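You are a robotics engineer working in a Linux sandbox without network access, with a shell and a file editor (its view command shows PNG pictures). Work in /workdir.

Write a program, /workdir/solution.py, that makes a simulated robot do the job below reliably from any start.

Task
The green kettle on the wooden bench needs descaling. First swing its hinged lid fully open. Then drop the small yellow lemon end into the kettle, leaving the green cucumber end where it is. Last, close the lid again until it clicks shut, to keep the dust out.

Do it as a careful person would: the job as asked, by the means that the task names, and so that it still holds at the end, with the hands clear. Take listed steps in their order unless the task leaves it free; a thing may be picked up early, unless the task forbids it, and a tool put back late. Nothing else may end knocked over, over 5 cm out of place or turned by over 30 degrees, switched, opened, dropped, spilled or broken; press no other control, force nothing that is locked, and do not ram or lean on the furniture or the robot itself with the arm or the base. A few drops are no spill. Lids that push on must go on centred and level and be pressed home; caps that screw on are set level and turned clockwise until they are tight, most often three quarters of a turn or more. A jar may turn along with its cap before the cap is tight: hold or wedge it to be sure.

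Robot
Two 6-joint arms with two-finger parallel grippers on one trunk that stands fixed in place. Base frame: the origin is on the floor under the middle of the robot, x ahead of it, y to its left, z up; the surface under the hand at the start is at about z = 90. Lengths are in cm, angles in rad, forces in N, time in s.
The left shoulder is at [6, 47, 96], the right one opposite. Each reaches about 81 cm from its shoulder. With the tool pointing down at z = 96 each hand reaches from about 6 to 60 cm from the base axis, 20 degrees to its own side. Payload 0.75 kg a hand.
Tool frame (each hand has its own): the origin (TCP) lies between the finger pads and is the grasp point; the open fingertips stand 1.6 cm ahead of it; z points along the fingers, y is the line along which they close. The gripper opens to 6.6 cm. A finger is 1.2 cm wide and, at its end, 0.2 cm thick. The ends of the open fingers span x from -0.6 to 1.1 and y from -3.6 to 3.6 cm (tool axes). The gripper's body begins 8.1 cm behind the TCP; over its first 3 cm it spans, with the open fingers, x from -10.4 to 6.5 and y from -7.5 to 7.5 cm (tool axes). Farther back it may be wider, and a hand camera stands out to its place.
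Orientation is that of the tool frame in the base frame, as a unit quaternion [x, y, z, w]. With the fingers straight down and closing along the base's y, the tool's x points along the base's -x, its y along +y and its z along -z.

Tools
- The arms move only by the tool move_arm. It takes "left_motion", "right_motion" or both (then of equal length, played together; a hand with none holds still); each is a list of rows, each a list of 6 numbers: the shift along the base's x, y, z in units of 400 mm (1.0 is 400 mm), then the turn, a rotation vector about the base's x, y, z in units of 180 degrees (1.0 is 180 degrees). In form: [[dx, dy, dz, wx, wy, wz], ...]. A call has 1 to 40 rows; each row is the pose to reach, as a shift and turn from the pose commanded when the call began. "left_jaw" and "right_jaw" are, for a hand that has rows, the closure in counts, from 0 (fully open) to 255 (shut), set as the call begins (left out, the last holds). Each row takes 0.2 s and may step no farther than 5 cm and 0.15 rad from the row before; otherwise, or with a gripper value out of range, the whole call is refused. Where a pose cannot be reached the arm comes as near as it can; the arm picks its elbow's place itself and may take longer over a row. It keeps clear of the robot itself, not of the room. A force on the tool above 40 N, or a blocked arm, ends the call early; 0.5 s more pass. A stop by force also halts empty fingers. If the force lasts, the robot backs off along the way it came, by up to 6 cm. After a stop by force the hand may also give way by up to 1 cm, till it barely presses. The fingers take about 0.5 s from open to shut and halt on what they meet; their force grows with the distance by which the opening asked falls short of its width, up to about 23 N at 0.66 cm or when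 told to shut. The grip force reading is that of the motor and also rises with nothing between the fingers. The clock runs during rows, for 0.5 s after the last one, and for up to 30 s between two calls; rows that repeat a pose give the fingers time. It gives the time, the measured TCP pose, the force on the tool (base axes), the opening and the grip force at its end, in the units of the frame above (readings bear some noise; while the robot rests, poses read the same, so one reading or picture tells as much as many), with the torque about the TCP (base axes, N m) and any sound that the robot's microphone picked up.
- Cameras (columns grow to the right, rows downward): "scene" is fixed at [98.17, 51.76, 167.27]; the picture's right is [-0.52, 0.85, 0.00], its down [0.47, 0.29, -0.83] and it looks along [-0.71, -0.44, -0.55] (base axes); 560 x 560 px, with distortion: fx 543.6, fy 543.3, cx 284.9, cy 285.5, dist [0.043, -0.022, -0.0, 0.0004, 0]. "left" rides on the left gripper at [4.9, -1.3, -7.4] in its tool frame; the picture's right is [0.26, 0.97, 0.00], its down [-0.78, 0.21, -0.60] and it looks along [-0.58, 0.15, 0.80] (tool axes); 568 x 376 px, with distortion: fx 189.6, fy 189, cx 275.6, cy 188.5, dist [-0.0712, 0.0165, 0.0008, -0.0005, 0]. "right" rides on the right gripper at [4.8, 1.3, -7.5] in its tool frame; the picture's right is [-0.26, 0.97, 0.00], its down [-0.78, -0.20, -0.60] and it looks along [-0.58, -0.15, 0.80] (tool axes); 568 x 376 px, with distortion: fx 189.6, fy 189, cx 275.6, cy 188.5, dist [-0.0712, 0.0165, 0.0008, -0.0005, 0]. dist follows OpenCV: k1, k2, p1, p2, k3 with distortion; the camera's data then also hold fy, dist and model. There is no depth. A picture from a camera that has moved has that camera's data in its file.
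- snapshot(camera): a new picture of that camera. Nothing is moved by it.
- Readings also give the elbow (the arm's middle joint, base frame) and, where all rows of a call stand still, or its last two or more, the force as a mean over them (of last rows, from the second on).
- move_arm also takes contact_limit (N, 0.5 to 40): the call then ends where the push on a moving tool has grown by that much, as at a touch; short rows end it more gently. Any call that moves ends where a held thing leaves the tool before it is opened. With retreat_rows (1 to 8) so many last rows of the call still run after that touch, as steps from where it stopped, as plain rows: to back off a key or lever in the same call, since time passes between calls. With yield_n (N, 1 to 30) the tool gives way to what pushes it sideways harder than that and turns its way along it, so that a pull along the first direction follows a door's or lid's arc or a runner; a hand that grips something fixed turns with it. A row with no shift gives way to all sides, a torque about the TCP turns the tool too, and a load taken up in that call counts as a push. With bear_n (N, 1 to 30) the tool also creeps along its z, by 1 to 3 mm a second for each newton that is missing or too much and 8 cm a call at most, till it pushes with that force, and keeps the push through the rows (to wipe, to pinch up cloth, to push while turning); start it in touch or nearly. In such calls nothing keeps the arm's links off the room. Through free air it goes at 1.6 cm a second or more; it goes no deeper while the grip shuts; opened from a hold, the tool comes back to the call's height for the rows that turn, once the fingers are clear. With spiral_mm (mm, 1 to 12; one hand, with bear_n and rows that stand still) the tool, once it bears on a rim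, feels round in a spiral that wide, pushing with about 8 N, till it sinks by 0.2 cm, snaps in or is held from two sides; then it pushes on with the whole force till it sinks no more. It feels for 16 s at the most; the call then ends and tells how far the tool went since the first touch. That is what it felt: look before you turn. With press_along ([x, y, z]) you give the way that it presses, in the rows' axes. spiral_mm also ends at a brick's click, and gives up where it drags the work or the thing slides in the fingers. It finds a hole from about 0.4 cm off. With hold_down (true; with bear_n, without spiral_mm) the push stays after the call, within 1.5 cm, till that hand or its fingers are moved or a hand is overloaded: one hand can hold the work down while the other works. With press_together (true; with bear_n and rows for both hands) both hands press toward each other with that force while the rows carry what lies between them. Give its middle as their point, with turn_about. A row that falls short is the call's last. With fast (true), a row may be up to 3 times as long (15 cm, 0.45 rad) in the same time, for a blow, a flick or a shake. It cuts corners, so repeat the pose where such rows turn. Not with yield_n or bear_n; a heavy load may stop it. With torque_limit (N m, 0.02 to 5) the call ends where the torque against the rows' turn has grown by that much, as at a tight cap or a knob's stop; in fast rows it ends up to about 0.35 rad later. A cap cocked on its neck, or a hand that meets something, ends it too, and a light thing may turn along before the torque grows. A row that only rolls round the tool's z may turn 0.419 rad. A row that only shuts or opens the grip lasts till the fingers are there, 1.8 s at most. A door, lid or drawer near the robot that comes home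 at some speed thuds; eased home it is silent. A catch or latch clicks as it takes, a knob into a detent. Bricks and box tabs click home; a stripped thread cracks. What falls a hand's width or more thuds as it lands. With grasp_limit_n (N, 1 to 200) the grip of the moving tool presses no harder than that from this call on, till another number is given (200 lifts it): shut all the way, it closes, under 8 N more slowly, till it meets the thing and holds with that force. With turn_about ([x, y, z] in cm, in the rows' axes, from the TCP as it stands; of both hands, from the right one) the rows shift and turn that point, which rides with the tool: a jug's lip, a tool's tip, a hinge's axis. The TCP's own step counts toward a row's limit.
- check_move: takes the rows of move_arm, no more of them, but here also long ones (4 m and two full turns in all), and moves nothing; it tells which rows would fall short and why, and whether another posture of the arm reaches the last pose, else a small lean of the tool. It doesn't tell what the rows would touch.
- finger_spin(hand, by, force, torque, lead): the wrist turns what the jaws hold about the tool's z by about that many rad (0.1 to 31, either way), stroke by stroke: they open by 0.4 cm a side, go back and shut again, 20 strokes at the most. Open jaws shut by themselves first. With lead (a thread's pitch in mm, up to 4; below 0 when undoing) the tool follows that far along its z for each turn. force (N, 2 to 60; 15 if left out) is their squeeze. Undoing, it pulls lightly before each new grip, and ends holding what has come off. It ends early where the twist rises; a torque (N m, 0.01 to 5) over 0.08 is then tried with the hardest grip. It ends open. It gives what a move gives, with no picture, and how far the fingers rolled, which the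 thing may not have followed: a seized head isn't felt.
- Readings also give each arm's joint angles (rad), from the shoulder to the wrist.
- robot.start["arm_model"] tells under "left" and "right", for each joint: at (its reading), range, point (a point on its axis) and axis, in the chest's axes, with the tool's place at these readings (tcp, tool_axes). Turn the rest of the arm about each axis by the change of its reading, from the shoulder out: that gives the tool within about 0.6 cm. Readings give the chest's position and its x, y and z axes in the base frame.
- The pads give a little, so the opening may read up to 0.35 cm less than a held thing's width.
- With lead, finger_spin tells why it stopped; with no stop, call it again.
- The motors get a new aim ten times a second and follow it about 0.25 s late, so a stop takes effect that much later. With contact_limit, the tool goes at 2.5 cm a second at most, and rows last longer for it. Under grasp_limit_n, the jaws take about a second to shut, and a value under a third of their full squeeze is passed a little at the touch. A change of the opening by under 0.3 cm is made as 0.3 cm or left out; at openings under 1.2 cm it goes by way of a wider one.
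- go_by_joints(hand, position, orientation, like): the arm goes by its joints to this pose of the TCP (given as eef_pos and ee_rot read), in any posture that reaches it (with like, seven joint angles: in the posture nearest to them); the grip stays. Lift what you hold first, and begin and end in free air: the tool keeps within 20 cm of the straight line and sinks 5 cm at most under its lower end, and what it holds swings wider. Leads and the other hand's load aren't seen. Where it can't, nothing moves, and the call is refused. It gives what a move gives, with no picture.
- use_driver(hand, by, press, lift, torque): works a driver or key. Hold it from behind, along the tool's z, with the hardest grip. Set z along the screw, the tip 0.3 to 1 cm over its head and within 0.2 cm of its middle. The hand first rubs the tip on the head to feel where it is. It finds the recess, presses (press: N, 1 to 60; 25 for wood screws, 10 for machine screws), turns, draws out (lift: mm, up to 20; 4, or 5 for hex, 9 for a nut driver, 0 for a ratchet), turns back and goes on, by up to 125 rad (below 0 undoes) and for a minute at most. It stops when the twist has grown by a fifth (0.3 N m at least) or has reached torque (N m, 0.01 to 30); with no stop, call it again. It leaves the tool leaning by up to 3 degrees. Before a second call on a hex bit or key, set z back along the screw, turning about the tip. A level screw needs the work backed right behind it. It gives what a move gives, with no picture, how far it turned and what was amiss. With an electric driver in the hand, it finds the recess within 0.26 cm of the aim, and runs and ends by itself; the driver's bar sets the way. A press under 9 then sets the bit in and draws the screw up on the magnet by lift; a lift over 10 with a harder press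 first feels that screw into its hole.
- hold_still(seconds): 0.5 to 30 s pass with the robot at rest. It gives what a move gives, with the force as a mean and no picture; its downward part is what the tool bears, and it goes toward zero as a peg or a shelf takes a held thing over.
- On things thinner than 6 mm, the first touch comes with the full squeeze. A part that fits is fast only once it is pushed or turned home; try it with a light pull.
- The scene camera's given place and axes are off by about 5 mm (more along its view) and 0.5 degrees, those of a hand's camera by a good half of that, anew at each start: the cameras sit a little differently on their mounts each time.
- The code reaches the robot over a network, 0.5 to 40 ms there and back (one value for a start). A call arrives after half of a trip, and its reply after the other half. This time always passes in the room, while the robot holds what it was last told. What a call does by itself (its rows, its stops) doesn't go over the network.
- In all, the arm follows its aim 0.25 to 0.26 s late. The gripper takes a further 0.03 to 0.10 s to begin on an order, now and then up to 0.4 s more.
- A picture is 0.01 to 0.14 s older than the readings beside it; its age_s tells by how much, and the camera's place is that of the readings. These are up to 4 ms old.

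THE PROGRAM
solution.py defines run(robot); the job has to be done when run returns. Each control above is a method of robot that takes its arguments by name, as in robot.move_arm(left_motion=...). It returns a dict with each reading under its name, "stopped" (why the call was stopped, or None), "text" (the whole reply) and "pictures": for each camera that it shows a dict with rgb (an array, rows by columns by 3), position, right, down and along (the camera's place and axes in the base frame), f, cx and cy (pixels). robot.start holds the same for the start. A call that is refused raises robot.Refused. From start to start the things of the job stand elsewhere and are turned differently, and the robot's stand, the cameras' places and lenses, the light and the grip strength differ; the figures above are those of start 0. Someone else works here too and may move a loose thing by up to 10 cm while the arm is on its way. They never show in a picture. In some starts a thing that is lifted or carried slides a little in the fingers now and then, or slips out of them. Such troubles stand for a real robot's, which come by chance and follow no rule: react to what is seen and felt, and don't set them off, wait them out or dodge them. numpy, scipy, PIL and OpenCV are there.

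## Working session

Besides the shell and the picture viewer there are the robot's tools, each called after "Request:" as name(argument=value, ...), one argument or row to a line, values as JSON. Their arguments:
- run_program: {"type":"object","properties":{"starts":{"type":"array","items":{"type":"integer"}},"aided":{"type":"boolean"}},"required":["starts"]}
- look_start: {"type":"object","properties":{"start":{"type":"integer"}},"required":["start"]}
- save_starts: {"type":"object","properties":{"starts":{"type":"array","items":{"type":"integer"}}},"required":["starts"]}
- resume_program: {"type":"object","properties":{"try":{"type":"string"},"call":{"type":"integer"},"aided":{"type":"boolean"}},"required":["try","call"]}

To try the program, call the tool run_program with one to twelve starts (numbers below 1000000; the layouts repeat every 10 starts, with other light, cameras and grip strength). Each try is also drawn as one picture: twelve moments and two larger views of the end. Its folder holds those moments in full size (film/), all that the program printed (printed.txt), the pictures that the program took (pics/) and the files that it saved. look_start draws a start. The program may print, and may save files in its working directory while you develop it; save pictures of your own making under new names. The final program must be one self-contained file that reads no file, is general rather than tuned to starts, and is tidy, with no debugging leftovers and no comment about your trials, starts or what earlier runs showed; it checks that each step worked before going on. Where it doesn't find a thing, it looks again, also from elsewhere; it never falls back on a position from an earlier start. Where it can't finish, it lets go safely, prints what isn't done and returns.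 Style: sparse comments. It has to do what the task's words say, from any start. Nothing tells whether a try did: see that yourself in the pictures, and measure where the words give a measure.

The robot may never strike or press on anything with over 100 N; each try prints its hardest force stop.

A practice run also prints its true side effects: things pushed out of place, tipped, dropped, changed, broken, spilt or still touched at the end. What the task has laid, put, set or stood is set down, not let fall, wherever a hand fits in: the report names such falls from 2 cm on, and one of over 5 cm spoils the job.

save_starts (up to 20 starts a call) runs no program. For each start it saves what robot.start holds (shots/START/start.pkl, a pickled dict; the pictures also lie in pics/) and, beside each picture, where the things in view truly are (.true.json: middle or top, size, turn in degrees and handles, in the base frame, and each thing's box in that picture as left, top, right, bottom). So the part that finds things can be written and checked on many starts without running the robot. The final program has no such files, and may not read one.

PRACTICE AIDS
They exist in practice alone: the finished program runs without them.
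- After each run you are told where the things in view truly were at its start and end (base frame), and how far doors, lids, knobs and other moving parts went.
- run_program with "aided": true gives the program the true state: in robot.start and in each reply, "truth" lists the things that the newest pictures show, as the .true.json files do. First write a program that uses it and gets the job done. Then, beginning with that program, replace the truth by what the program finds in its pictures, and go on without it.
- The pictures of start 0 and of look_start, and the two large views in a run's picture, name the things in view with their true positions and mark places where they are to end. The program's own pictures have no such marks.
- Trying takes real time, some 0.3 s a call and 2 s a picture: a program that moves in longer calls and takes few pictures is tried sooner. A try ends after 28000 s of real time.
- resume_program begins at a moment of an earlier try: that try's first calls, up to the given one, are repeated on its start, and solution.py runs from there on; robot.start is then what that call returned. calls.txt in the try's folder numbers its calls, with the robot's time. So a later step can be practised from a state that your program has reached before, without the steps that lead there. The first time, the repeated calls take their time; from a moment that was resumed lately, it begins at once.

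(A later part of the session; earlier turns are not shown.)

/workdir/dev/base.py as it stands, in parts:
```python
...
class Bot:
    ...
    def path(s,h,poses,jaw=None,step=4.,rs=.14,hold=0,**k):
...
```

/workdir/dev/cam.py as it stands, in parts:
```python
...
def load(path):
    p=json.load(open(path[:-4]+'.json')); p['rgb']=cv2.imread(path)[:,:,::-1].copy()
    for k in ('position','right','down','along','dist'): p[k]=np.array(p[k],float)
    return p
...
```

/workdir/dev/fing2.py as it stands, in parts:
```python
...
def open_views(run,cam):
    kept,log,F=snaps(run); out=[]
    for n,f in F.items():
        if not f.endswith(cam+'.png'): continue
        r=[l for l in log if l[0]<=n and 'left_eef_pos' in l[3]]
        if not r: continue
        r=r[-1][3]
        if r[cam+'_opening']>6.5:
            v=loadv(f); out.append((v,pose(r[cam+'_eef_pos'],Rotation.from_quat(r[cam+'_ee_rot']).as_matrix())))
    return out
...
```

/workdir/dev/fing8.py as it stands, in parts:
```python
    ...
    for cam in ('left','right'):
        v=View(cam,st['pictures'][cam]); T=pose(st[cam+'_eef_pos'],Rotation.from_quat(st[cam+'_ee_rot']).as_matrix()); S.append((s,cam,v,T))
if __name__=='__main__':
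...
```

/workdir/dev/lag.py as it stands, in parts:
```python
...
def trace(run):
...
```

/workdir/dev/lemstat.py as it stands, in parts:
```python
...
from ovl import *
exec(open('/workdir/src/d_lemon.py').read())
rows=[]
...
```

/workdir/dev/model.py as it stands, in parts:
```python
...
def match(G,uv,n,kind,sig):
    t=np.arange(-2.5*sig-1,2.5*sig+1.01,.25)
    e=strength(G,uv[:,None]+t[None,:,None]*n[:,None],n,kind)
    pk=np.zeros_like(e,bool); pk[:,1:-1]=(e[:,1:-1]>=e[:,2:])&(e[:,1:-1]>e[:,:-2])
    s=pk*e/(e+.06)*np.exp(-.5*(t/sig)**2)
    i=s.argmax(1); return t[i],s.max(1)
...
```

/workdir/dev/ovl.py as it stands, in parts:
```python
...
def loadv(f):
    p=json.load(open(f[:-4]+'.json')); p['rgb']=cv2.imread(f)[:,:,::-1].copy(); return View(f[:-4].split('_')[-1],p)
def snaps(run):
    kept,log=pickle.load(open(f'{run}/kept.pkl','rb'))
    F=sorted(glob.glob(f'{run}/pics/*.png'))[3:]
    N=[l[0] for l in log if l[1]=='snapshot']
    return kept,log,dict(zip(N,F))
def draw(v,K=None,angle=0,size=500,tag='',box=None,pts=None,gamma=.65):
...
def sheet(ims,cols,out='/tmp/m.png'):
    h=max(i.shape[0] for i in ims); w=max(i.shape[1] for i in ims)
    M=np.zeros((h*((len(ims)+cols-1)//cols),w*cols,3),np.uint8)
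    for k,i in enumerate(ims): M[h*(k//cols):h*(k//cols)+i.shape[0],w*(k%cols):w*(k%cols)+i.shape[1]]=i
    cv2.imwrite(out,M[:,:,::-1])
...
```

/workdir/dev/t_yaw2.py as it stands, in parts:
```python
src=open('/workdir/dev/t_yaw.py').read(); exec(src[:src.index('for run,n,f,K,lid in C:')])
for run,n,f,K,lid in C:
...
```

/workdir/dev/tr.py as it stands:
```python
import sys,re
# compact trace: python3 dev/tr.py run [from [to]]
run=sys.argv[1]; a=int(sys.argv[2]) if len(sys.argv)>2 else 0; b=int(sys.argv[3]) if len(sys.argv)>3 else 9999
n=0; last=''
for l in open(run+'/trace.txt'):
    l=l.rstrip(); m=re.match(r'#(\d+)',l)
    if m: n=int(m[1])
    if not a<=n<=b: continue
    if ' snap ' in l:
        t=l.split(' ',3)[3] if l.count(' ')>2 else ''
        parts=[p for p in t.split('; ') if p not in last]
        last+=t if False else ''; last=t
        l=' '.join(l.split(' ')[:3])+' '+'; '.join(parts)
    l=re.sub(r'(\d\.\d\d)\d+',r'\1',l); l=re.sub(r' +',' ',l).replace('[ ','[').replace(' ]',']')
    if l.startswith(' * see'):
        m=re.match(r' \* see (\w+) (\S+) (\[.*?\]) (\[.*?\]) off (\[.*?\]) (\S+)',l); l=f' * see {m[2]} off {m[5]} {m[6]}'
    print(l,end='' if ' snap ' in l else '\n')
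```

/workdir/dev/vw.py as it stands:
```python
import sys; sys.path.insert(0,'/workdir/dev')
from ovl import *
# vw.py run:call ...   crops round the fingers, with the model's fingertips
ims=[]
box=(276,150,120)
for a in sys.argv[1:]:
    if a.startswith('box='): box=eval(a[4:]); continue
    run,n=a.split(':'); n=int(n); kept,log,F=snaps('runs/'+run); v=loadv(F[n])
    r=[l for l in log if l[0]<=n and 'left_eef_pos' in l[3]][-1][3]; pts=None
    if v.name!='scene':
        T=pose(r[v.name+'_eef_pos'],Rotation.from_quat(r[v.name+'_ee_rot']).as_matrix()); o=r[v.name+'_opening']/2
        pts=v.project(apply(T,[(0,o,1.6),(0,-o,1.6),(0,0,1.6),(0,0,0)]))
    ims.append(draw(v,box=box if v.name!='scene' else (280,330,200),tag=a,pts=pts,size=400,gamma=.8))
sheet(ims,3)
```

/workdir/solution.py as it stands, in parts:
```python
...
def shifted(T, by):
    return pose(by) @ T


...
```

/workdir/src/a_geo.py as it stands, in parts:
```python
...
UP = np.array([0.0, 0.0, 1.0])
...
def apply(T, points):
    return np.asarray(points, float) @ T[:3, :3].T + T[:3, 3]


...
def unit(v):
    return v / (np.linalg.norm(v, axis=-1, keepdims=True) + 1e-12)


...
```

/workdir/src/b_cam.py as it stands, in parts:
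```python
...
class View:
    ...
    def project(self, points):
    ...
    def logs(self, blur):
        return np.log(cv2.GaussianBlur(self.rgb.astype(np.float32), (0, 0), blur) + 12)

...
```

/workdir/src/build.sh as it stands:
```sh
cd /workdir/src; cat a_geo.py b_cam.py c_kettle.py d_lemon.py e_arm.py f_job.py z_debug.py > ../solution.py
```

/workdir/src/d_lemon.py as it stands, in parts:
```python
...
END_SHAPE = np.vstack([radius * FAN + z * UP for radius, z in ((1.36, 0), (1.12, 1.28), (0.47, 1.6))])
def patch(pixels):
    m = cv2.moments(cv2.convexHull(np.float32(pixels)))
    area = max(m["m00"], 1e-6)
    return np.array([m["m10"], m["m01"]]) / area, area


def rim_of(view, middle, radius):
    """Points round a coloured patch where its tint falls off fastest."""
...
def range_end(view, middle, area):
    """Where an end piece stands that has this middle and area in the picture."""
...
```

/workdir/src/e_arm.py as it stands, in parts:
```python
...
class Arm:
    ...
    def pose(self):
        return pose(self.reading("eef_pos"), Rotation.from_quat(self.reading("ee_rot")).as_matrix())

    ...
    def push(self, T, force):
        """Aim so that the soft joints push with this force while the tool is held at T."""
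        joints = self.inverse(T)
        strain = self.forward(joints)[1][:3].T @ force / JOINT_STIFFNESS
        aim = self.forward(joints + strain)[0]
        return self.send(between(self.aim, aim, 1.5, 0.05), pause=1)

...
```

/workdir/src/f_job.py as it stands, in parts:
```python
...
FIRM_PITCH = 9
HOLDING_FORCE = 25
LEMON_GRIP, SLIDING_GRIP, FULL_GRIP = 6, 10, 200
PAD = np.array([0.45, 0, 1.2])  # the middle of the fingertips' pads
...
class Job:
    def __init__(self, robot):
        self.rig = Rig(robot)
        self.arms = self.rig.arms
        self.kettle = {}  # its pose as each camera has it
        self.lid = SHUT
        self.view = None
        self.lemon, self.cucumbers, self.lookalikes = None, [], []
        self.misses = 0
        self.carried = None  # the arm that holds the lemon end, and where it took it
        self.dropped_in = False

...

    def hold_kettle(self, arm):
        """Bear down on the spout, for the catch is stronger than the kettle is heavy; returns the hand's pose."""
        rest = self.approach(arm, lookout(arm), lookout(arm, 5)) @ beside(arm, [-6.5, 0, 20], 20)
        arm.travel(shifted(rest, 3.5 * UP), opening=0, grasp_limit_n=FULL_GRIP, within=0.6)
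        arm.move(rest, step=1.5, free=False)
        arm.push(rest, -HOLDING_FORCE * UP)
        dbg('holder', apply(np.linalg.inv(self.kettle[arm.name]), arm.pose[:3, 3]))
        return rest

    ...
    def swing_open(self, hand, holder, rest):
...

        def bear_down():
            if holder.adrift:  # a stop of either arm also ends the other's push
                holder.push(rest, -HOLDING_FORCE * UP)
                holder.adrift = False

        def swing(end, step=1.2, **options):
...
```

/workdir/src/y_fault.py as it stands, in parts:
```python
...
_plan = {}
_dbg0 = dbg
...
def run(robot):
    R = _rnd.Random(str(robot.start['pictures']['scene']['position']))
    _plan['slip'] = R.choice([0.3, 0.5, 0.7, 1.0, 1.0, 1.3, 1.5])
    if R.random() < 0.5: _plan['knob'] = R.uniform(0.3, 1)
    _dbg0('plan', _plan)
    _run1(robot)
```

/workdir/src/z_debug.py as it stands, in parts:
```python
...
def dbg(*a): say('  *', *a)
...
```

Request:
run_program(
  starts=[27,18,24,32],
  aided=true,
)

```text
start 27: the program ran to its end; ended at 152 s after 107 calls; force stops 1, the hardest at 40 N; side effects: none; picture: runs/022_start27/film.png
truly, at the start (base frame, cm): kettle lid middle [46.6, -1.0, 109.9], turned to -0.0 degrees (shut 0.0, open 82.0); lemon end middle [40.2, 16.5, 90.9], turned -96.0 degrees; kettle middle [49.4, -1.0, 99.8], turned 0.0 degrees; coffee bean tin middle [39.0, 61.0, 95.0], turned -90.0 degrees; cucumber end middle [40.0, 25.4, 90.9], turned 90.0 degrees; kitchen scale tare button middle [56.4, 53.5, 91.9], slid to -0.0 (shut 0.0, open 0.2); pasta drying rack middle [37.0, -79.0, 105.0], turned 0.0 degrees; washed lettuce leaf middle [59.0, -44.8, 92.7], turned 1.0 degrees; washed lettuce leaf middle [59.0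, -52.6, 92.7], turned 7.0 degrees; beech board middle [59.0, -45.0, 90.7], turned -90.0 degrees; washed lettuce leaf middle [59.0, -37.0, 92.7], turned -5.0 degrees; orange half middle [63.0, 38.0, 93.0], turned 90.0 degrees; pasta dough piece middle [54.5, -25.5, 90.8], turned -95.0 degrees; orange half middle [63.0, 30.0, 93.0], turned 90.0 degrees; kitchen scale middle [65.0, 59.0, 90.9], turned -90.0 degrees
truly, at the end (base frame, cm): kettle lid middle [46.6, -0.9, 109.9], turned to -0.0 degrees (shut 0.0, open 82.0); lemon end middle [45.7, -1.1, 92.3], turned -104.0 degrees; kettle middle [49.4, -1.0, 99.8], turned 0.0 degrees; cucumber end middle [40.0, 25.4, 90.9], turned 90.0 degrees; kettle switch middle [51.9, -10.6, 92.2], turned to 0.0 degrees (shut 0.0, open 14.0); pasta dough piece middle [54.5, -15.0, 90.8], turned -86.0 degrees; pasta dough piece middle [54.5, -25.5, 90.8], turned -95.0 degrees; juice glass middle [59.0, 19.5, 94.8], turned -90.0 degrees; washed lettuce leaf middle [59.0, -37.0, 92.7], turned -5.0 degrees; ground beef ball middle [67.2, -17.0, 92.8], turned -97.0 degrees; ground beef ball middle [69.6, -21.6, 92.9], turned -103.0 degrees; lid middle [73.0, 19.5, 110.3], turned -90.0 degrees; small plate middle [70.0, -18.0, 90.9], turned -90.0 degrees; washed lettuce leaf middle [59.0, -44.8, 92.7], turned 1.0 degrees; orange half middle [63.0, 30.0, 93.0], turned 90.0 degrees; ground beef ball middle [72.6, -17.3, 92.5], turned -78.0 degrees
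truly, parts that move: kettle lid turns from 0 (shut) to 82 (open) degrees: -0 at the start, -0 to 82 on the way, -0 at the end; kitchen scale tare button slides from 0 (shut) to 2 (open) mm: -0 at the start, -0 to -0 on the way, -0 at the end; kettle switch turns from 0 (shut) to 14 (open) degrees: -0 at the start, -0 to -0 on the way, 0 at the end; patty press handle turns from 0 (shut) to 104 (open) degrees: -0 at the start, -0 to -0 on the way, -0 at the end

start 18: the program ran to its end; ended at 183 s after 127 calls; force stops 0; side effects: none; picture: runs/022_start18/film.png
truly, at the start (base frame, cm): kettle lid middle [46.6, 4.0, 109.9], turned to -0.0 degrees (shut 0.0, open 82.0); lemon end middle [38.6, 15.3, 90.9], turned -13.0 degrees; kettle middle [49.4, 4.0, 99.8], turned 0.0 degrees; cucumber end middle [31.1, 37.0, 90.9], turned 90.0 degrees; coffee bean tin middle [39.0, 66.0, 95.0], turned -90.0 degrees; pasta drying rack middle [37.0, -74.0, 105.0], turned 0.0 degrees; washed lettuce leaf middle [59.0, -47.6, 92.7], turned 7.0 degrees; kitchen scale tare button middle [56.4, 58.5, 91.9], slid to -0.0 (shut 0.0, open 0.2); washed lettuce leaf middle [59.0, -39.8, 92.7], turned 1.0 degrees; beech board middle [59.0, -40.0, 90.7], turned -90.0 degrees; washed lettuce leaf middle [59.0, -32.0, 92.7], turned -5.0 degrees; orange half middle [63.0, 43.0, 93.0], turned 90.0 degrees; orange half middle [63.0, 35.0, 93.0], turned 90.0 degrees; juice glass middle [59.0, 24.5, 94.8], turned -90.0 degrees; pasta dough piece middle [54.5, -20.5, 90.8], turned -95.0 degrees
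truly, at the end (base frame, cm): kettle lid middle [46.7, 3.9, 109.9], turned to -0.0 degrees (shut 0.0, open 82.0); kettle middle [49.5, 3.8, 99.8], turned 0.0 degrees; kettle switch middle [51.9, -5.8, 92.2], turned to 0.0 degrees (shut 0.0, open 14.0); juice glass middle [59.0, 24.5, 94.8], turned -90.0 degrees; pasta dough piece middle [54.5, -10.0, 90.8], turned -86.0 degrees; cucumber end middle [31.1, 37.0, 90.9], turned 90.0 degrees; pasta dough piece middle [54.5, -20.5, 90.8], turned -95.0 degrees; lid middle [73.0, 24.5, 110.3], turned -90.0 degrees; ground beef ball middle [67.2, -12.0, 92.8], turned -97.0 degrees; washed lettuce leaf middle [59.0, -32.0, 92.7], turned -5.0 degrees; soda bottle middle [73.0, 24.5, 100.4], turned -90.0 degrees; ground beef ball middle [69.6, -16.6, 92.9], turned -103.0 degrees; orange half middle [63.0, 43.0, 93.0], turned 90.0 degrees; small plate middle [70.0, -13.0, 90.9], turned -90.0 degrees; patty press handle middle [76.9, 10.0, 103.7], turned to -0.0 degrees (shut 0.0, open 104.0); ground beef ball middle [72.6, -12.3, 92.5], turned -78.0 degrees
truly, parts that move: kettle lid turns from 0 (shut) to 82 (open) degrees: -0 at the start, -0 to 82 on the way, -0 at the end; kitchen scale tare button slides from 0 (shut) to 2 (open) mm: -0 at the start, -0 to -0 on the way, -0 at the end; patty press handle turns from 0 (shut) to 104 (open) degrees: -0 at the start, -0 to -0 on the way, -0 at the end; kettle switch turns from 0 (shut) to 14 (open) degrees: -0 at the start, -0 to -0 on the way, 0 at the end

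start 24: the program ran to its end; ended at 157 s after 107 calls; force stops 0; side effects: none; picture: runs/022_start24/film.png
truly, at the start (base frame, cm): kettle lid middle [46.6, -11.0, 109.9], turned to -0.0 degrees (shut 0.0, open 82.0); lemon end middle [33.9, 17.8, 90.9], turned 15.0 degrees; kettle middle [49.4, -11.0, 99.8], turned 0.0 degrees; coffee bean tin middle [39.0, 51.0, 95.0], turned -90.0 degrees; cucumber end middle [40.0, 30.8, 90.9], turned 90.0 degrees; kitchen scale tare button middle [56.4, 43.5, 91.9], slid to -0.0 (shut 0.0, open 0.2); pasta dough piece middle [54.5, -35.5, 90.8], turned -95.0 degrees; washed lettuce leaf middle [59.0, -47.0, 92.7], turned -5.0 degrees; washed lettuce leaf middle [59.0, -54.8, 92.7], turned 1.0 degrees; beech board middle [59.0, -55.0, 90.7], turned -90.0 degrees; washed lettuce leaf middle [59.0, -62.6, 92.7], turned 7.0 degrees; pasta dough piece middle [54.5, -25.0, 90.8], turned -86.0 degrees; kettle switch middle [51.8, -20.7, 92.2], turned to -0.0 degrees (shut 0.0, open 14.0); kitchen scale middle [65.0, 49.0, 90.9], turned -90.0 degrees; orange half middle [63.0, 28.0, 93.0], turned 90.0 degrees
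truly, at the end (base frame, cm): kettle lid middle [46.6, -11.1, 109.9], turned to -0.0 degrees (shut 0.0, open 82.0); kettle middle [49.4, -11.2, 99.8], turned -1.0 degrees; kettle switch middle [51.7, -20.9, 92.2], turned to 0.0 degrees (shut 0.0, open 14.0); juice glass middle [59.0, 9.5, 94.8], turned -90.0 degrees; lid middle [73.0, 9.5, 110.3], turned -90.0 degrees; pasta dough piece middle [54.5, -35.5, 90.8], turned -95.0 degrees; pasta dough piece middle [54.5, -25.0, 90.8], turned -86.0 degrees; washed lettuce leaf middle [59.0, -47.0, 92.7], turned -5.0 degrees; orange half middle [63.0, 20.0, 93.0], turned 90.0 degrees; soda bottle middle [73.0, 9.5, 100.4], turned -90.0 degrees; ground beef ball middle [67.2, -27.0, 92.8], turned -97.0 degrees; cucumber end middle [40.0, 30.8, 90.9], turned 90.0 degrees; ground beef ball middle [69.6, -31.6, 92.9], turned -103.0 degrees; patty press handle middle [76.9, -5.0, 103.7], turned to -0.0 degrees (shut 0.0, open 104.0); patty press middle [67.0, -5.0, 91.8], turned -90.0 degrees; washed lettuce leaf middle [59.0, -54.8, 92.7], turned 1.0 degrees
truly, parts that move: kettle lid turns from 0 (shut) to 82 (open) degrees: -0 at the start, -0 to 82 on the way, -0 at the end; kitchen scale tare button slides from 0 (shut) to 2 (open) mm: -0 at the start, -0 to -0 on the way, -0 at the end; kettle switch turns from 0 (shut) to 14 (open) degrees: -0 at the start, -0 to -0 on the way, 0 at the end; pasta roller crank turns from 0 (shut) to 360 (open) degrees: -0 at the start, -0 to -0 on the way, -0 at the end; patty press handle turns from 0 (shut) to 104 (open) degrees: -0 at the start, -0 to -0 on the way, -0 at the end

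start 32: the program ran to its end; ended at 160 s after 110 calls; force stops 2, the hardest at 42 N; side effects: none; picture: runs/022_start32/film.png
truly, at the start (base frame, cm): kettle lid middle [46.6, 4.0, 109.9], turned to -0.0 degrees (shut 0.0, open 82.0); lemon end middle [34.4, 18.2, 90.9], turned -87.0 degrees; kettle middle [49.4, 4.0, 99.8], turned 0.0 degrees; coffee bean tin middle [39.0, 66.0, 95.0], turned -90.0 degrees; cucumber end middle [40.0, 30.0, 90.9], turned 90.0 degrees; pasta drying rack middle [37.0, -74.0, 105.0], turned 0.0 degrees; washed lettuce leaf middle [59.0, -47.6, 92.7], turned 7.0 degrees; kitchen scale tare button middle [56.4, 58.5, 91.9], slid to -0.0 (shut 0.0, open 0.2); washed lettuce leaf middle [59.0, -39.8, 92.7], turned 1.0 degrees; beech board middle [59.0, -40.0, 90.7], turned -90.0 degrees; washed lettuce leaf middle [59.0, -32.0, 92.7], turned -5.0 degrees; orange half middle [63.0, 43.0, 93.0], turned 90.0 degrees; orange half middle [63.0, 35.0, 93.0], turned 90.0 degrees; juice glass middle [59.0, 24.5, 94.8], turned -90.0 degrees; pasta dough piece middle [54.5, -20.5, 90.8], turned -95.0 degrees
truly, at the end (base frame, cm): kettle lid middle [46.6, 4.3, 109.9], turned to -0.0 degrees (shut 0.0, open 82.0); kettle middle [49.4, 4.4, 99.8], turned 4.0 degrees; cucumber end middle [40.0, 30.0, 90.9], turned 90.0 degrees; juice glass middle [59.0, 24.5, 94.8], turned -90.0 degrees; kettle switch middle [52.5, -5.1, 92.2], turned to 0.0 degrees (shut 0.0, open 14.0); pasta dough piece middle [54.5, -10.0, 90.8], turned -86.0 degrees; lid middle [73.0, 24.5, 110.3], turned -90.0 degrees; pasta dough piece middle [54.5, -20.5, 90.8], turned -95.0 degrees; orange half middle [63.0, 35.0, 93.0],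 turned 90.0 degrees; ground beef ball middle [67.2, -12.0, 92.8], turned -97.0 degrees; washed lettuce leaf middle [59.0, -32.0, 92.7], turned -5.0 degrees; soda bottle middle [73.0, 24.5, 100.4], turned -90.0 degrees; ground beef ball middle [69.6, -16.6, 92.9], turned -103.0 degrees; orange half middle [63.0, 43.0, 93.0], turned 90.0 degrees; patty press handle middle [76.9, 10.0, 103.7], turned to -0.0 degrees (shut 0.0, open 104.0); small plate middle [70.0, -13.0, 90.9], turned -90.0 degrees
truly, parts that move: kettle lid turns from 0 (shut) to 82 (open) degrees: -0 at the start, -0 to 82 on the way, -0 at the end; kitchen scale tare button slides from 0 (shut) to 2 (open) mm: -0 at the start, -0 to -0 on the way, -0 at the end; citrus press ram slides from 0 (shut) to 94 (open) mm: 0 at the start, 0 to 0 on the way, 0 at the end; coffee mill wheel turns from 0 (shut) to 360 (open) degrees: -0 at the start, -0 to -0 on the way, -0 at the end; patty press handle turns from 0 (shut) to 104 (open) degrees: -0 at the start, -0 to -0 on the way, -0 at the end; kettle switch turns from 0 (shut) to 14 (open) degrees: -0 at the start, -0 to -0 on the way, 0 at the end; soda maker head turns from 0 (shut) to 100 (open) degrees: 99.9 at the start, 99.9 to 99.9 on the way, 99.9 at the end
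```

```bash
cd /workdir; python3 dev/sum.py runs/022*; python3 dev/tr.py runs/022_start18 42 100 | cut -c1-200
```

```text
022_start18 n=127 minmatch 0.48 minlead 9.00 | mount [0.08 0.32 -0.48]; mount [-0.4 -0.16 0.32]; search scene 0.0 0.74; knob [0.82 0.03 -0.] 1.82; pull 16 3.2 1.82; ease to 2; grasp [-0.2 0.06 -0.03] 2.65; #63STOP(left); in hand 0.0; grasp [-0.32 0.27 -0.15] 2.67; in hand 0.68; inside 1.75; ajar angle 3.0; #121click; press 8; final angle -0.5 
022_start24 n=107 minmatch 0.52 minlead 9.00 | mount [0.24 0. -0.4]; mount [0.08 0.08 -0.16]; search scene 0.0 0.72; knob [-0.02 0.17 -0.04] 1.87; pull 14 2.9 1.87; ease to 9; grasp [0.04 -0.18 0.03] 2.68; in hand 0.95; #66thud; inside 0.04; ajar angle 3.0; #101click; press 8; final angle -0.5 
022_start27 n=107 minmatch 0.49 minlead 9.00 | mount [-0.4 0.16 -0.08]; mount [-0.16 0.08 0.24]; search scene 0.0 0.69; knob [-0.04 -0.16 -0.01] 1.81; pull 16 3.2 1.81; ease to 2; #37STOP(40N); grasp [-0.4 0.14 -0.01] 2.52; in hand 0.78; #70thud; inside 0.98; ajar angle 3.0; #101click; press 16; final angle 0.0 
022_start32 n=110 minmatch 0.52 minlead 9.00 | mount [0.56 -0.08 -0.08]; mount [-0.24 0.16 0.32]; search scene 0.0 0.61; #15STOP(40N); knob [0.13 -0.11 -0.15] 1.82; #24STOP(40N); pull 12 4.3 1.82; ease to 5; grasp [-0.01 -0.31 0.08] 2.74; in hand 0.92; #71thud; inside 1.18; ajar angle 3.0; #104click; press 12; final angle -0.5 
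#42 move r [36.17 -9.68 116.88] F [11. 10. 5.] op 0.0
#43 move l [39.28 19.01 120.03] F [16. -4. 6.] op 6.55
#44 snap left lid 82.0; lem [38.6, 15.3, 90.9] -13.0; ket [49.5, 3.8, 99.8] 0.0 * see 82.0 off [0.66 0.55 -1.37] 0.68/0.68
#45 snap scene #46 move r [40.71 -12.82 121.34] F [-12. -4. -8.] op 6.6
#47 snap right  * see 82.0 off [0.62 0.15 -0.38] 0.70/0.70
#48 go_b l [44.53 27.05 119.78] F [-5. -1. -0.] op 6.55
#49 go_b l [55.87 39.56 126.71] F [17. -3. 3.] op 6.55
#50 go_b l [49.05 42.76 110.78] F [15. -3. 5.] op 6.55
#51 go_b l [34.71 14.75 110.7] F [9. -9. 2.] op 6.55
#52 snap left  * see 82.0 off [0.32 -1.42 2.91] 0.66/0.66
#53 move l [33.83 20.92 105.22] F [11. -12. 3.] op 6.55
#54 snap left  * lemon 5 True [39.41 15.49 90.] [array([-0.08, 0.46, 0.])] []
#55 move l [36.31 18.79 99.07] F [1. -2. 7.] op 6.55
#56 snap left  * lemon 2 True [39.32 15.95 90.] [array([-0.6 , -0.53, -0.2])] []
#57 move l [37.34 16.83 94.82] F [2. 0. 6.] op 6.55
#58 snap left  * lemon 2 True [38.72 15.42 89.8] [array([-0.44, -0.34, 0.06])] []
#59 move l [37.36 16.07 93.73] F [-10. 9. 0.] op 5.45
#60 move l [38.07 15.27 92.05] F [-12. 11. 4.] op 5.45
#61 move l [38.28 15.16 91.94] F [-8. 7. -0.] op 2.65
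 * grasp [-0.2 0.06 -0.03] 2.65
#62 snap left lem [38.9, 15.5, 90.9] -16.0#63 move l [38.07 15.12 95.58] F [-0. -1. -1.] op 1.03 stopped in row 5 (left hand): the held thing left the tool; the commanded pose is now the measured one
#64 snap left lem [38.5, 15.4, 90.9] -19.0 * in hand 0.0
#65 move l [38.07 15.12 95.58] F [-1. -1. 0.] op 5.38
#66 move l [35.77 16.9 111.6] F [1. -1. -10.] op 5.38
 * resync True [-1.39 -27.31 0. 2.04 2.49 1.25 -0.63]
#67 go_b l [35.78 16.94 111.61] F [1. -0. 5.] op 5.38
#68 snap scene #69 snap right  * see 82.0 off [0.06 0.09 -0.05] 0.71/0.71
#70 move l [34.57 13.78 114.89] F [10. -11. 6.] op 6.58
#71 snap left  * see 82.0 off [0.68 0.6 0.17] 0.64/0.64
#72 move l [33.52 20.77 104.99] F [9. -10. 3.] op 6.58
#73 snap left  * lemon 5 True [39.37 15.63 90.] [array([-0.05, 0.3 , 0.])] []
#74 move l [36.13 18.71 98.81] F [-1. -1. 7.] op 6.58
#75 snap left  * lemon 2 True [39.31 15.93 90.] [array([-0.7 , -0.44, -0.19])] []
#76 move l [37.1 16.87 94.74] F [2. 0. 8.] op 6.58
#77 snap left  * lemon 2 True [38.61 15.48 89.81] [array([-0.4 , -0.33, 0.08])] []
#78 move l [37.56 15.75 93.32] F [-8. 9. 1.] op 5.59
#79 move l [38.41 14.98 92.06] F [-14. 10. 7.] op 5.59
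#80 move l [38.75 15.02 91.92] F [-6. 5. 4.] op 2.67
 * grasp [-0.32 0.27 -0.15] 2.67
#81 snap left lem [38.7, 15.7, 90.9] -19.0#82 move l [38.36 15.02 95.39] F [0. 1. -10.] op 2.67
#83 snap left lem [38.2, 15.6, 94.4] -19.0 * in hand 0.68
#84 move l [38.37 10.42 113.25] F [3. -3. -5.] op 2.67
#85 snap right lem [38.2, 10.9, 112.3] -26.0 * see 82.0 off [-0.02 -0.04 0.02] 0.72/0.72
#86 move l [44.52 3.64 113.38] F [-13. 16. -12.] op 2.67
#87 move l [44.61 3.59 111.53] F [15. -17. 8.] op 2.67
#88 snap scene lem [44.6, 4.2, 110.6] -26.0#89 move l [44.58 3.65 111.26] F [16. -16. 8.] op 4.46
#90 move l [44.59 3.65 113.58] F [-13. 16. -12.] op 4.46
#91 move l [33.72 15.76 116.36] F [9. -12. 7.] op 4.46
#92 go_b l [35.71 16.43 116.08] F [-12. 6. -9.] op 4.46
#93 go_b l [39.97 18.36 120.64] F [-12. 2. -9.] op 4.46
#94 move l [40.11 18.44 121.15] F [-10. 3. -7.] op 6.55
#95 snap left lem [42.8, 5.5, 92.3] 135.0 * see 82.0 off [0.05 1.22 -2.61] 0.66/0.66
#96 move l [44.32 -1.04 116.15] F [-14. 16. -8.] op 6.55
#97 snap left  * inside 1.75
#98 move l [40.22 19.32 119.26] F [14. -7. 6.] op 6.55
#99 snap left  * see 82.0 off [-0.27 -0.27 -0.28] 0.66/0.66
#100 snap left  * see 82.0 off [-0.03 0. 0.02] 0.67/0.67
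```

```bash
cd /workdir; python3 dev/tr.py runs/022_start32 11 42 | cut -c1-170; for r in 27 24 32; do grep -A1 "grasp" runs/022_start$r/trace.txt | grep -o "^#[0-9]*"; done; python3 dev/vw.py 022_start18:62 022_start18:81 022_start27:$(grep -A1 "grasp" runs/022_start27/trace.txt | grep -o "^#[0-9]*" | tr -d '#') 022_start24:$(grep -A1 "grasp" runs/022_start24/trace.txt | grep -o "^#[0-9]*"| tr -d '#') 022_start32:$(grep -A1 "grasp" runs/022_start32/trace.txt | grep -o "^#[0-9]*"| tr -d '#') 022_start18:83
```

```text
#11 move r [42.98 -0.09 115.96] F [-12. -12. -6.] op 6.61
#12 snap right lid -0.0; lem [34.4, 18.2, 90.9] -87.0; ket [49.4, 4.0, 99.8] 0.0 * see 0.0 off [0.49 -0.08 0.65] 0.53/0.53
#13 move r [39.94 3.66 112.81] F [4. 1. 4.] op 0.0
#14 move r [39.98 3.74 109.98] F [5. 2. 12.] op 0.0
#15 move r [40.07 3.61 110.02] F [-2. -4. -2.] op 0.0 stopped in row 5 (right hand): the force on the tool passed its limit at 42 N (the readings are from after the stop)
 * holder [-6.27 -0.04 20.67]
#16 move l [46.96 15.15 120.73] F [-20. 5. -7.] op 6.61
 * resync True [7.29 6.81 0. -15.64 -2.81 -4.47 5.72]
#17 go_b l [47.1 15.12 120.43] F [-4. 2. 2.] op 6.61
#18 snap left ket [49.4, 4.0, 99.8] 1.0 * see 0.0 off [0.02 0.24 0.01] 0.65/0.65
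#19 move l [45.66 6.78 116.96] F [-16. 10. -5.] op 6.61
#20 snap left  * see 0.0 off [0.01 0.08 -0.28] 0.55/0.55
#21 move l [44.96 3.28 114.72] F [-16. 12. -5.] op 3.81
#22 move l [44.9 3.31 112.75] F [6. -2. 11.] op 3.75
#23 move l [45.12 3.37 112.82] F [12. -5. 14.] op 1.82
 * knob [0.13 -0.11 -0.15] 1.82
#24 move r [39.93 3.63 109.99] F [-1. -1. -1.] op 0.0 stopped in row 6 (right hand): the force on the tool passed its limit at 40 N (the readings are from after the stop)
#25 move l [45.09 3.39 112.9] F [-23. 11. -16.] op 1.82
 * pull 10 0.5 1.82
#26 move l [45.26 3.4 113.38] F [-7. 4. -10.] op 1.82
 * pull 12 4.3 1.82
#27 move l [45.94 3.63 115.16] F [-18. 9. -8.] op 1.82
 * ease to 5
#28 move l [46.46 3.72 115.64] F [-1. 4. -1.] op 1.88
#29 move l [48.66 3.75 117.58] F [-18. 10. -9.] op 1.82
 * swing 40 41.9 55.38 1.82
#30 snap scene lid 42.3; ket [49.3, 4.3, 99.9] 4.0#31 move l [51.92 3.71 118.62] F [-26. 14. -12.] op 1.82
 * swing 65 67.3 57.11 1.82
#32 snap scene lid 67.0; ket [49.3, 4.2, 100.0] 4.0#33 move l [53.81 3.7 118.58] F [-27. 17. -12.] op 1.82
 * swing 79.0 81.2 57.84 1.82
#34 snap scene lid 81.1#35 move l [54.14 3.74 118.47] F [-22. 14. -10.] op 1.82
 * swing 82.0 83.8 57.96 1.82
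#36 snap scene lid 82.0; ket [49.4, 4.2, 99.9] 3.0#37 move l [54.24 3.7 118.46] F [-21. 14. -8.] op 1.82
 * swing 85.0 84.5 58.03 1.82
#38 snap scene ket [49.4, 4.2, 100.0] 4.0#39 move l [54.18 3.62 119.04] F [7. -2. 2.] op 6.61
#40 move l [55.54 14.72 117.1] F [26. -9. 1.] op 6.61
 * resync True [-4.34 -25.41 0. 4.58 12.05 -23.42 -10.69]
#41 go_b l [55.62 14.69 116.73] F [-2. 1. 4.] op 6.61
#42 move r [39.8 3.48 114.17] F [-0. 2. -7.] op 0.0
#62
#58
#63
```

View /tmp/m.png

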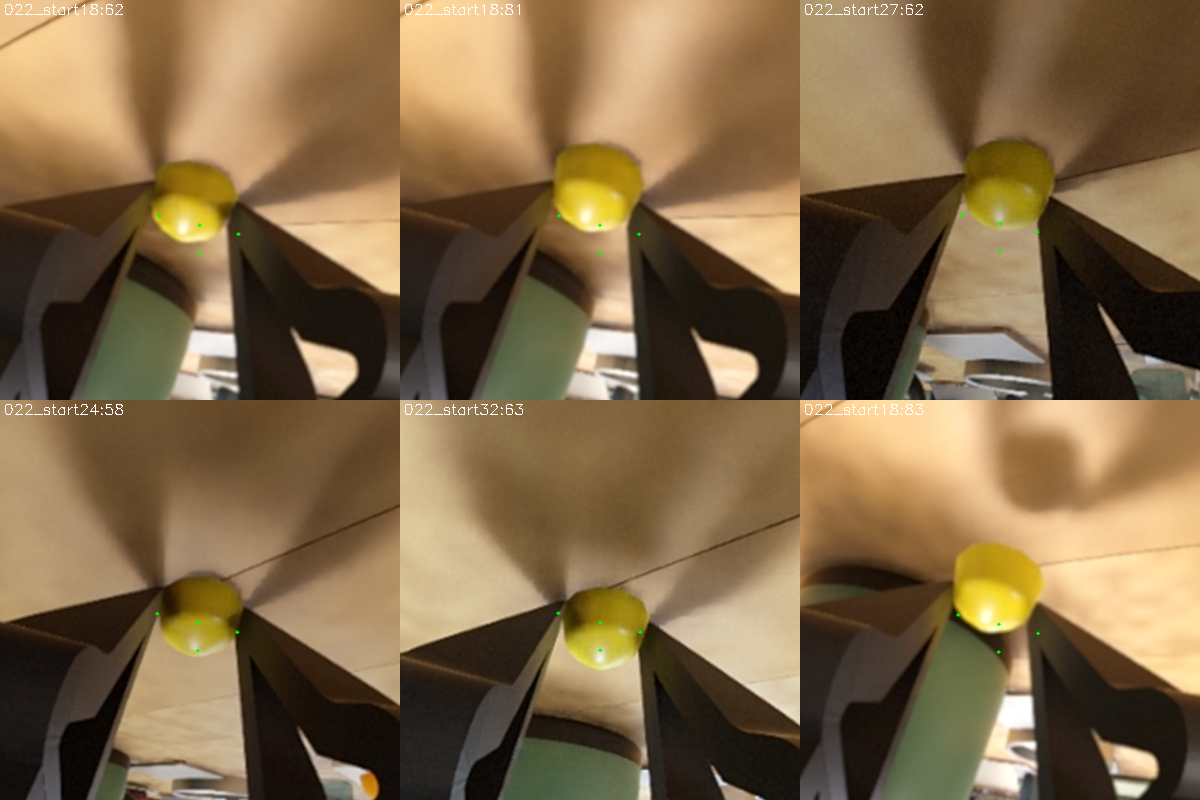

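```bash
cd /workdir; cat > dev/lemgrip.py <<'EOF'
import sys,re; sys.path.insert(0,'/workdir/dev')
from ovl import *
exec(open('/workdir/src/d_lemon.py').read())
PAD=np.array([.45,0,1.2]); ims=[]
for run in sys.argv[1:]:
    kept,log,F=snaps(run); L=open(run+'/trace.txt').read().split('\n')
    E=[np.array(re.findall(r'-?\d+\.\d*',l),float) for l in L[:2]]
    for i,l in enumerate(L):
        if not l.startswith('  * grasp'): continue
        n=int(re.match(r'#(\d+)',L[i+1])[1]); 
        ns=[m for m in F if m<=n][-4:]; out=[]
        r=[x for x in log if x[0]<=n and 'left_eef_pos' in x[3]][-1][3]; name=F[n][:-4].split('_')[-1]
        G=pose(r[name+'_eef_pos'],Rotation.from_quat(r[name+'_ee_rot']).as_matrix()); fw=unit(G[:3,2]*[1,1,0]); B=np.array([fw,np.cross(UP,fw),UP])
        for m in ns:
            v=loadv(F[m]); r=[x for x in log if x[0]<=m and 'left_eef_pos' in x[3]][-1][3]
            T=pose(r[name+'_eef_pos'],Rotation.from_quat(r[name+'_ee_rot']).as_matrix())
            v.eye=v.eye+T[:3,:3]@E[name=='right']; v.pose[:3,3]=v.eye
            r_,g,b=np.moveaxis(v.logs(0.6),2,0); mask=((r_-g>-.12)&(2*g-b-r_>.65)).astype(np.uint8)
            _,lab,st,cen=cv2.connectedComponentsWithStats(mask,connectivity=4); u0=v.project(apply(G,PAD))
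            k=min([k for k in range(1,len(st)) if st[k,4]>60],key=lambda k:np.linalg.norm(cen[k]-u0))
            vv,uu=np.nonzero(lab==k); mid,area=patch(np.c_[uu,vv]); p=range_end(v,*patch(rim_of(v,mid,np.sqrt(len(uu)/np.pi))))
            out.append(B@(apply(G,PAD)-p))
        ims.append(draw(v,box=(*mid,50),pts=np.vstack([v.project(p+END_SHAPE),v.project(apply(T,[(x,s*r[name+'_opening']/2,z) for s in (-1,1) for x,z in ((0,1.6),(.9,1.6),(.45,1.2))]))]),size=300,tag=run[9:]))
        print(run[9:],n,'pad - lemon (fwd, left, up) by view:',*out,l.split()[-1],'pitch',round(np.degrees(np.arcsin(-G[2,2]))))
sheet(ims,5)
EOF
python3 dev/lemgrip.py runs/022*
```

```text
start18 62 pad - lemon (fwd, left, up) by view: [-0.44 -1.31  1.21] [-0.11 -0.49  1.07] [0.02 0.06 0.94] [-0.03  0.11  0.83] 2.65 pitch 60
start18 81 pad - lemon (fwd, left, up) by view: [ 0.02 -1.08  1.16] [ 0.46 -0.25  1.04] [0.58 0.26 0.88] [0.6  0.11 0.91] 2.67 pitch 60
start24 58 pad - lemon (fwd, left, up) by view: [-0.17  0.48  0.8 ] [-0.13  0.01  0.89] [-0.17 -0.21  0.79] [-0.56 -0.11  0.95] 2.68 pitch 65
start27 62 pad - lemon (fwd, left, up) by view: [ 0.36 -0.14  0.99] [0.39 0.07 0.88] [0.33 0.14 0.91] [ 0.25 -0.04  0.93] 2.52 pitch 64
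start32 63 pad - lemon (fwd, left, up) by view: [-0.06  0.14  0.6 ] [ 0.09 -0.15  0.55] [ 0.07 -0.31  0.59] [-0.02 -0.07  0.61] 2.74 pitch 65
```

View /tmp/m.png

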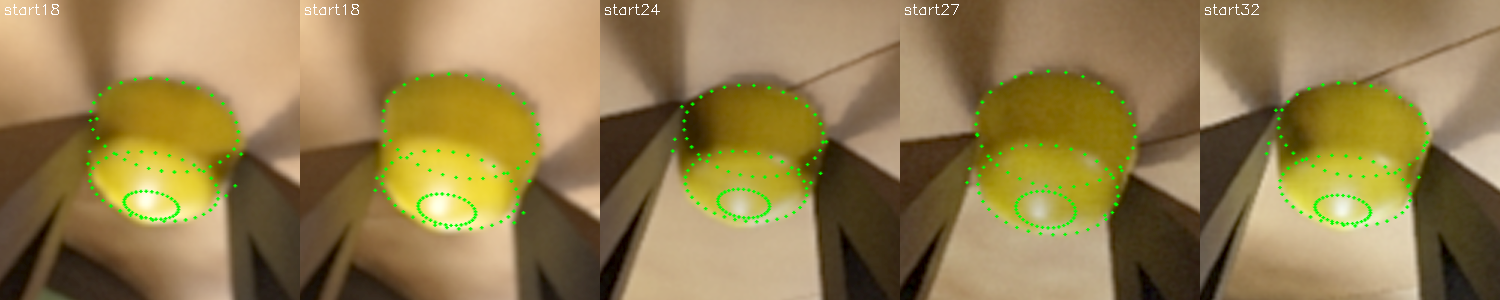

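```bash
cd /workdir; for r in runs/019* runs/020* runs/022*; do grep -B2 -m1 "holder" $r/trace.txt | sed -E 's/ +/ /g; s/op 0.0//; s/stopped in.*/STOP/; s/#[0-9]+ move . //' | tr '\n' ' '; grep "pull" $r/trace.txt | tail -1; done
```

```text
[ 39.19 -0.76 110.24] F [ 3. -1. 8.]   [ 39.19 -0.72 110.22] F [-1. -1. 27.]    * holder [-6.57 0.07 20.33]   * pull 18 2.7 1.75
[ 39.88 3.67 110.02] F [ 6. 2. 12.]   [ 39.87 3.6 110.05] F [-1. 2. 29.]    * holder [-6.48 -0.07 20.73]   * pull 18 3.5 1.7
[ 39.65 -11.05 110.42] F [ 12. -13. 4.]   [ 39.54 -10.96 110.4 ] F [-3. 2. 24.]    * holder [-6.71 -0.11 19.72]   * pull 16 3.3 1.86
[ 40.19 -1.31 110.04] F [ 4. -0. 7.]   [ 40.21 -1.26 110.05] F [ 7. -6. 30.]    * holder [-6.45 0.03 20.37]   * pull 12 3.8 1.81
[ 39.89 4.24 111.14] F [2. 2. 6.]   [ 39.71 4.31 110.76] F [-4. -2. 25.]    * holder [-6.49 0. 19.37]   * pull 18 3.6 1.89
[ 39.72 -1.2 110.71] F [2. 0. 8.]   [ 39.69 -1.23 110.66] F [ 8. -6. 30.]    * holder [-6.43 0.05 19.94]   * pull 16 2.9 1.81
[ 39.67 -0.95 109.73] F [ 6. 2. 10.]   [ 39.7 -1.02 109.72] F [ 6. 7. 31.]    * holder [-6.39 -0.07 20.52]   * pull 16 5.0 1.94
[ 39.6 -1.3 109.99] F [ 5. -1. 9.]   [ 39.6 -1.25 110. ] F [ 7. -8. 31.]    * holder [-6.46 -0.05 20.35]   * pull 14 3.5 1.84
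[ 39.41 4. 110.02] F [5. 3. 9.]   [ 39.38 3.95 110. ] F [10. 15. 33.]    * holder [-6.54 -0.04 20.06]   * pull 14 3.1 1.79
[ 40. -0.93 110.91] F [ 3. -1. 6.]   [ 40.05 -0.88 110.28] F [-1. -0. 26.]    * holder [-6.47 0.02 19.23]   * pull 18 3.5 1.76
[ 39.42 -1.44 109.92] F [ 4. -0. 9.]   [ 39.83 -1.19 109.97] F [ 0. 2. -0.] op 0.97 STOP  * holder [-6.11 0.18 20.34]   * pull 14 3.2 1.89
[ 39.78 3.97 111.75] F [3. 3. 5.]   [ 39.91 4. 110.67] F [11. 10. 30.]    * holder [-6.32 0.16 18.98]   * pull 16 3.8 1.7
[ 38.93 -0.71 110.88] F [ 2. -1. 6.]   [ 38.88 -0.78 110.64] F [-0. -2. 26.]    * holder [-6.6 -0.05 19.73]   * pull 18 3.5 1.9
[ 39.38 -1.08 110.26] F [ 6. -3. 8.]   [ 39.4 -1.06 110.25] F [-4. 2. 26.]    * holder [-6.58 0.06 20.31]   * pull 20 3.1 1.79
[ 39.23 -1.24 109.67] F [ 3. -1. 6.]   [ 39.26 -1.21 109.67] F [10. -9. 32.]    * holder [-6.47 0.01 20.02]   * pull 16 3.0 1.84
[ 39.87 3.53 110. ] F [2. 1. 9.]   [ 39.82 3.49 110.04] F [ 3. 8. 34.]    * holder [-6.49 -0.03 20.43]   * pull 14 2.9 1.78
[ 39.53 4.12 110.92] F [2. 3. 5.]   [ 39.53 4.14 110.71] F [ 7. 6. 30.]    * holder [-6.62 0.12 19.5 ]   * pull 16 3.2 1.82
[ 39.82 -10.71 110.47] F [-0. 2. 6.]   [ 39.51 -10.8 110.43] F [-1. -2. 28.]    * holder [-6.88 -0.19 19.61]   * pull 14 2.9 1.87
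[ 39.3 -0.94 110.03] F [ 3. -2. 7.]   [ 39.4 -0.92 109.91] F [ 12. -11. 35.]    * holder [-6.63 0.07 20.04]   * pull 16 3.2 1.81
[ 39.98 3.74 109.98] F [ 5. 2. 12.]   [ 40.07 3.61 110.02] F [-2. -4. -2.]  STOP  * holder [-6.27 -0.04 20.67]   * pull 12 4.3 1.82
```

```bash
cd /workdir; python3 - <<'EOF'
s=open('src/f_job.py').read()
def rep(a,b):
    global s
    assert s.count(a)==1,(s.count(a),a)
    s=s.replace(a,b)
rep("HOLDING_FORCE = 25\n","")
rep('''        self.misses = 0
''','''        self.holding_force, self.misses = 23, 0
''')
rep('''    def hold_kettle(self, arm):
''','''    def bear_down(self, arm, rest):
        while arm.push(rest, -self.holding_force * UP) and self.holding_force > 12:
            self.holding_force -= 6
        arm.adrift = False

    def hold_kettle(self, arm):
''')
rep('''        arm.push(rest, -HOLDING_FORCE * UP)
        dbg(''','''        self.bear_down(arm, rest)
        dbg(''')
rep('''        def bear_down():
            if holder.adrift:  # a stop of either arm also ends the other's push
                holder.push(rest, -HOLDING_FORCE * UP)
                holder.adrift = False
''','''        def keep_holding():
            if holder.adrift:  # a stop of either arm also ends the other's push
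                self.bear_down(holder, rest)
''')
s=s.replace("            bear_down()\n","            keep_holding()\n")
open('src/f_job.py','w').write(s)
EOF
python3 - <<'EOF'
import glob,pickle,numpy as np
for run in sorted(glob.glob('/workdir/runs/01[6-9]*')+glob.glob('/workdir/runs/02*')):
    try: kept,log=pickle.load(open(run+'/kept.pkl','rb'))
    except Exception: continue
    P={}
    for n,k,a,rep in log:
        if a.get('grasp_limit_n')==6: break
        for t in rep.get('truth') or []:
            P.setdefault(t['name'],[]).append(t['centre'])
    mv={k:round(float(np.ptp(np.array(v),axis=0).max()),1) for k,v in P.items() if k in('lemon end','cucumber end','kettle')}
    if max(mv.values(),default=0)>.8: print(run,mv)
EOF
```

```text
/workdir/runs/016_start1 {'lemon end': 0.0, 'kettle': 0.9, 'cucumber end': 0.0}
/workdir/runs/021_start23 {'lemon end': 0.0, 'kettle': 7.1, 'cucumber end': 0.0}
/workdir/runs/021_start30 {'lemon end': 0.0, 'kettle': 5.8, 'cucumber end': 0.0}
```

```bash
cd /workdir; cat >> src/y_fault.py <<'EOF'


def _wrap(name, after):
    f = getattr(Job, name)
    def g(self, *a, **k):
        r = f(self, *a, **k); after(self); return r
    setattr(Job, name, g)
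def _off():
    a = _plan['R'].uniform(0, 6.28); return _plan['R'].uniform(6, 10) * np.array([np.cos(a), np.sin(a), 0])
def _mk(self):
    if _plan.pop('mk', 0):
        d = _off(); self.kettle = {k: shifted(v, d) for k, v in self.kettle.items()}; _dbg0('INJECTED kettle', d)
def _ml(self):
    if _plan.pop('ml', 0):
        d = _off(); self.lemon = self.lemon + d; _dbg0('INJECTED lemon', d)
_wrap('find_kettle', _mk); _wrap('find_lemon', _ml)
_run2 = run
def run(robot):
    _plan.update(mk=1, ml=1, R=_rnd.Random(str(robot.start['pictures']['scene']['position']) + 'x'))
    _run2(robot)
EOF
sed -i "s/_dbg0('plan', _plan)/_dbg0('plan', {k: v for k, v in _plan.items() if k != 'R'})/" src/y_fault.py
sh src/build.sh; cat src/y_fault.py >> solution.py
```

```text
(no output)
```

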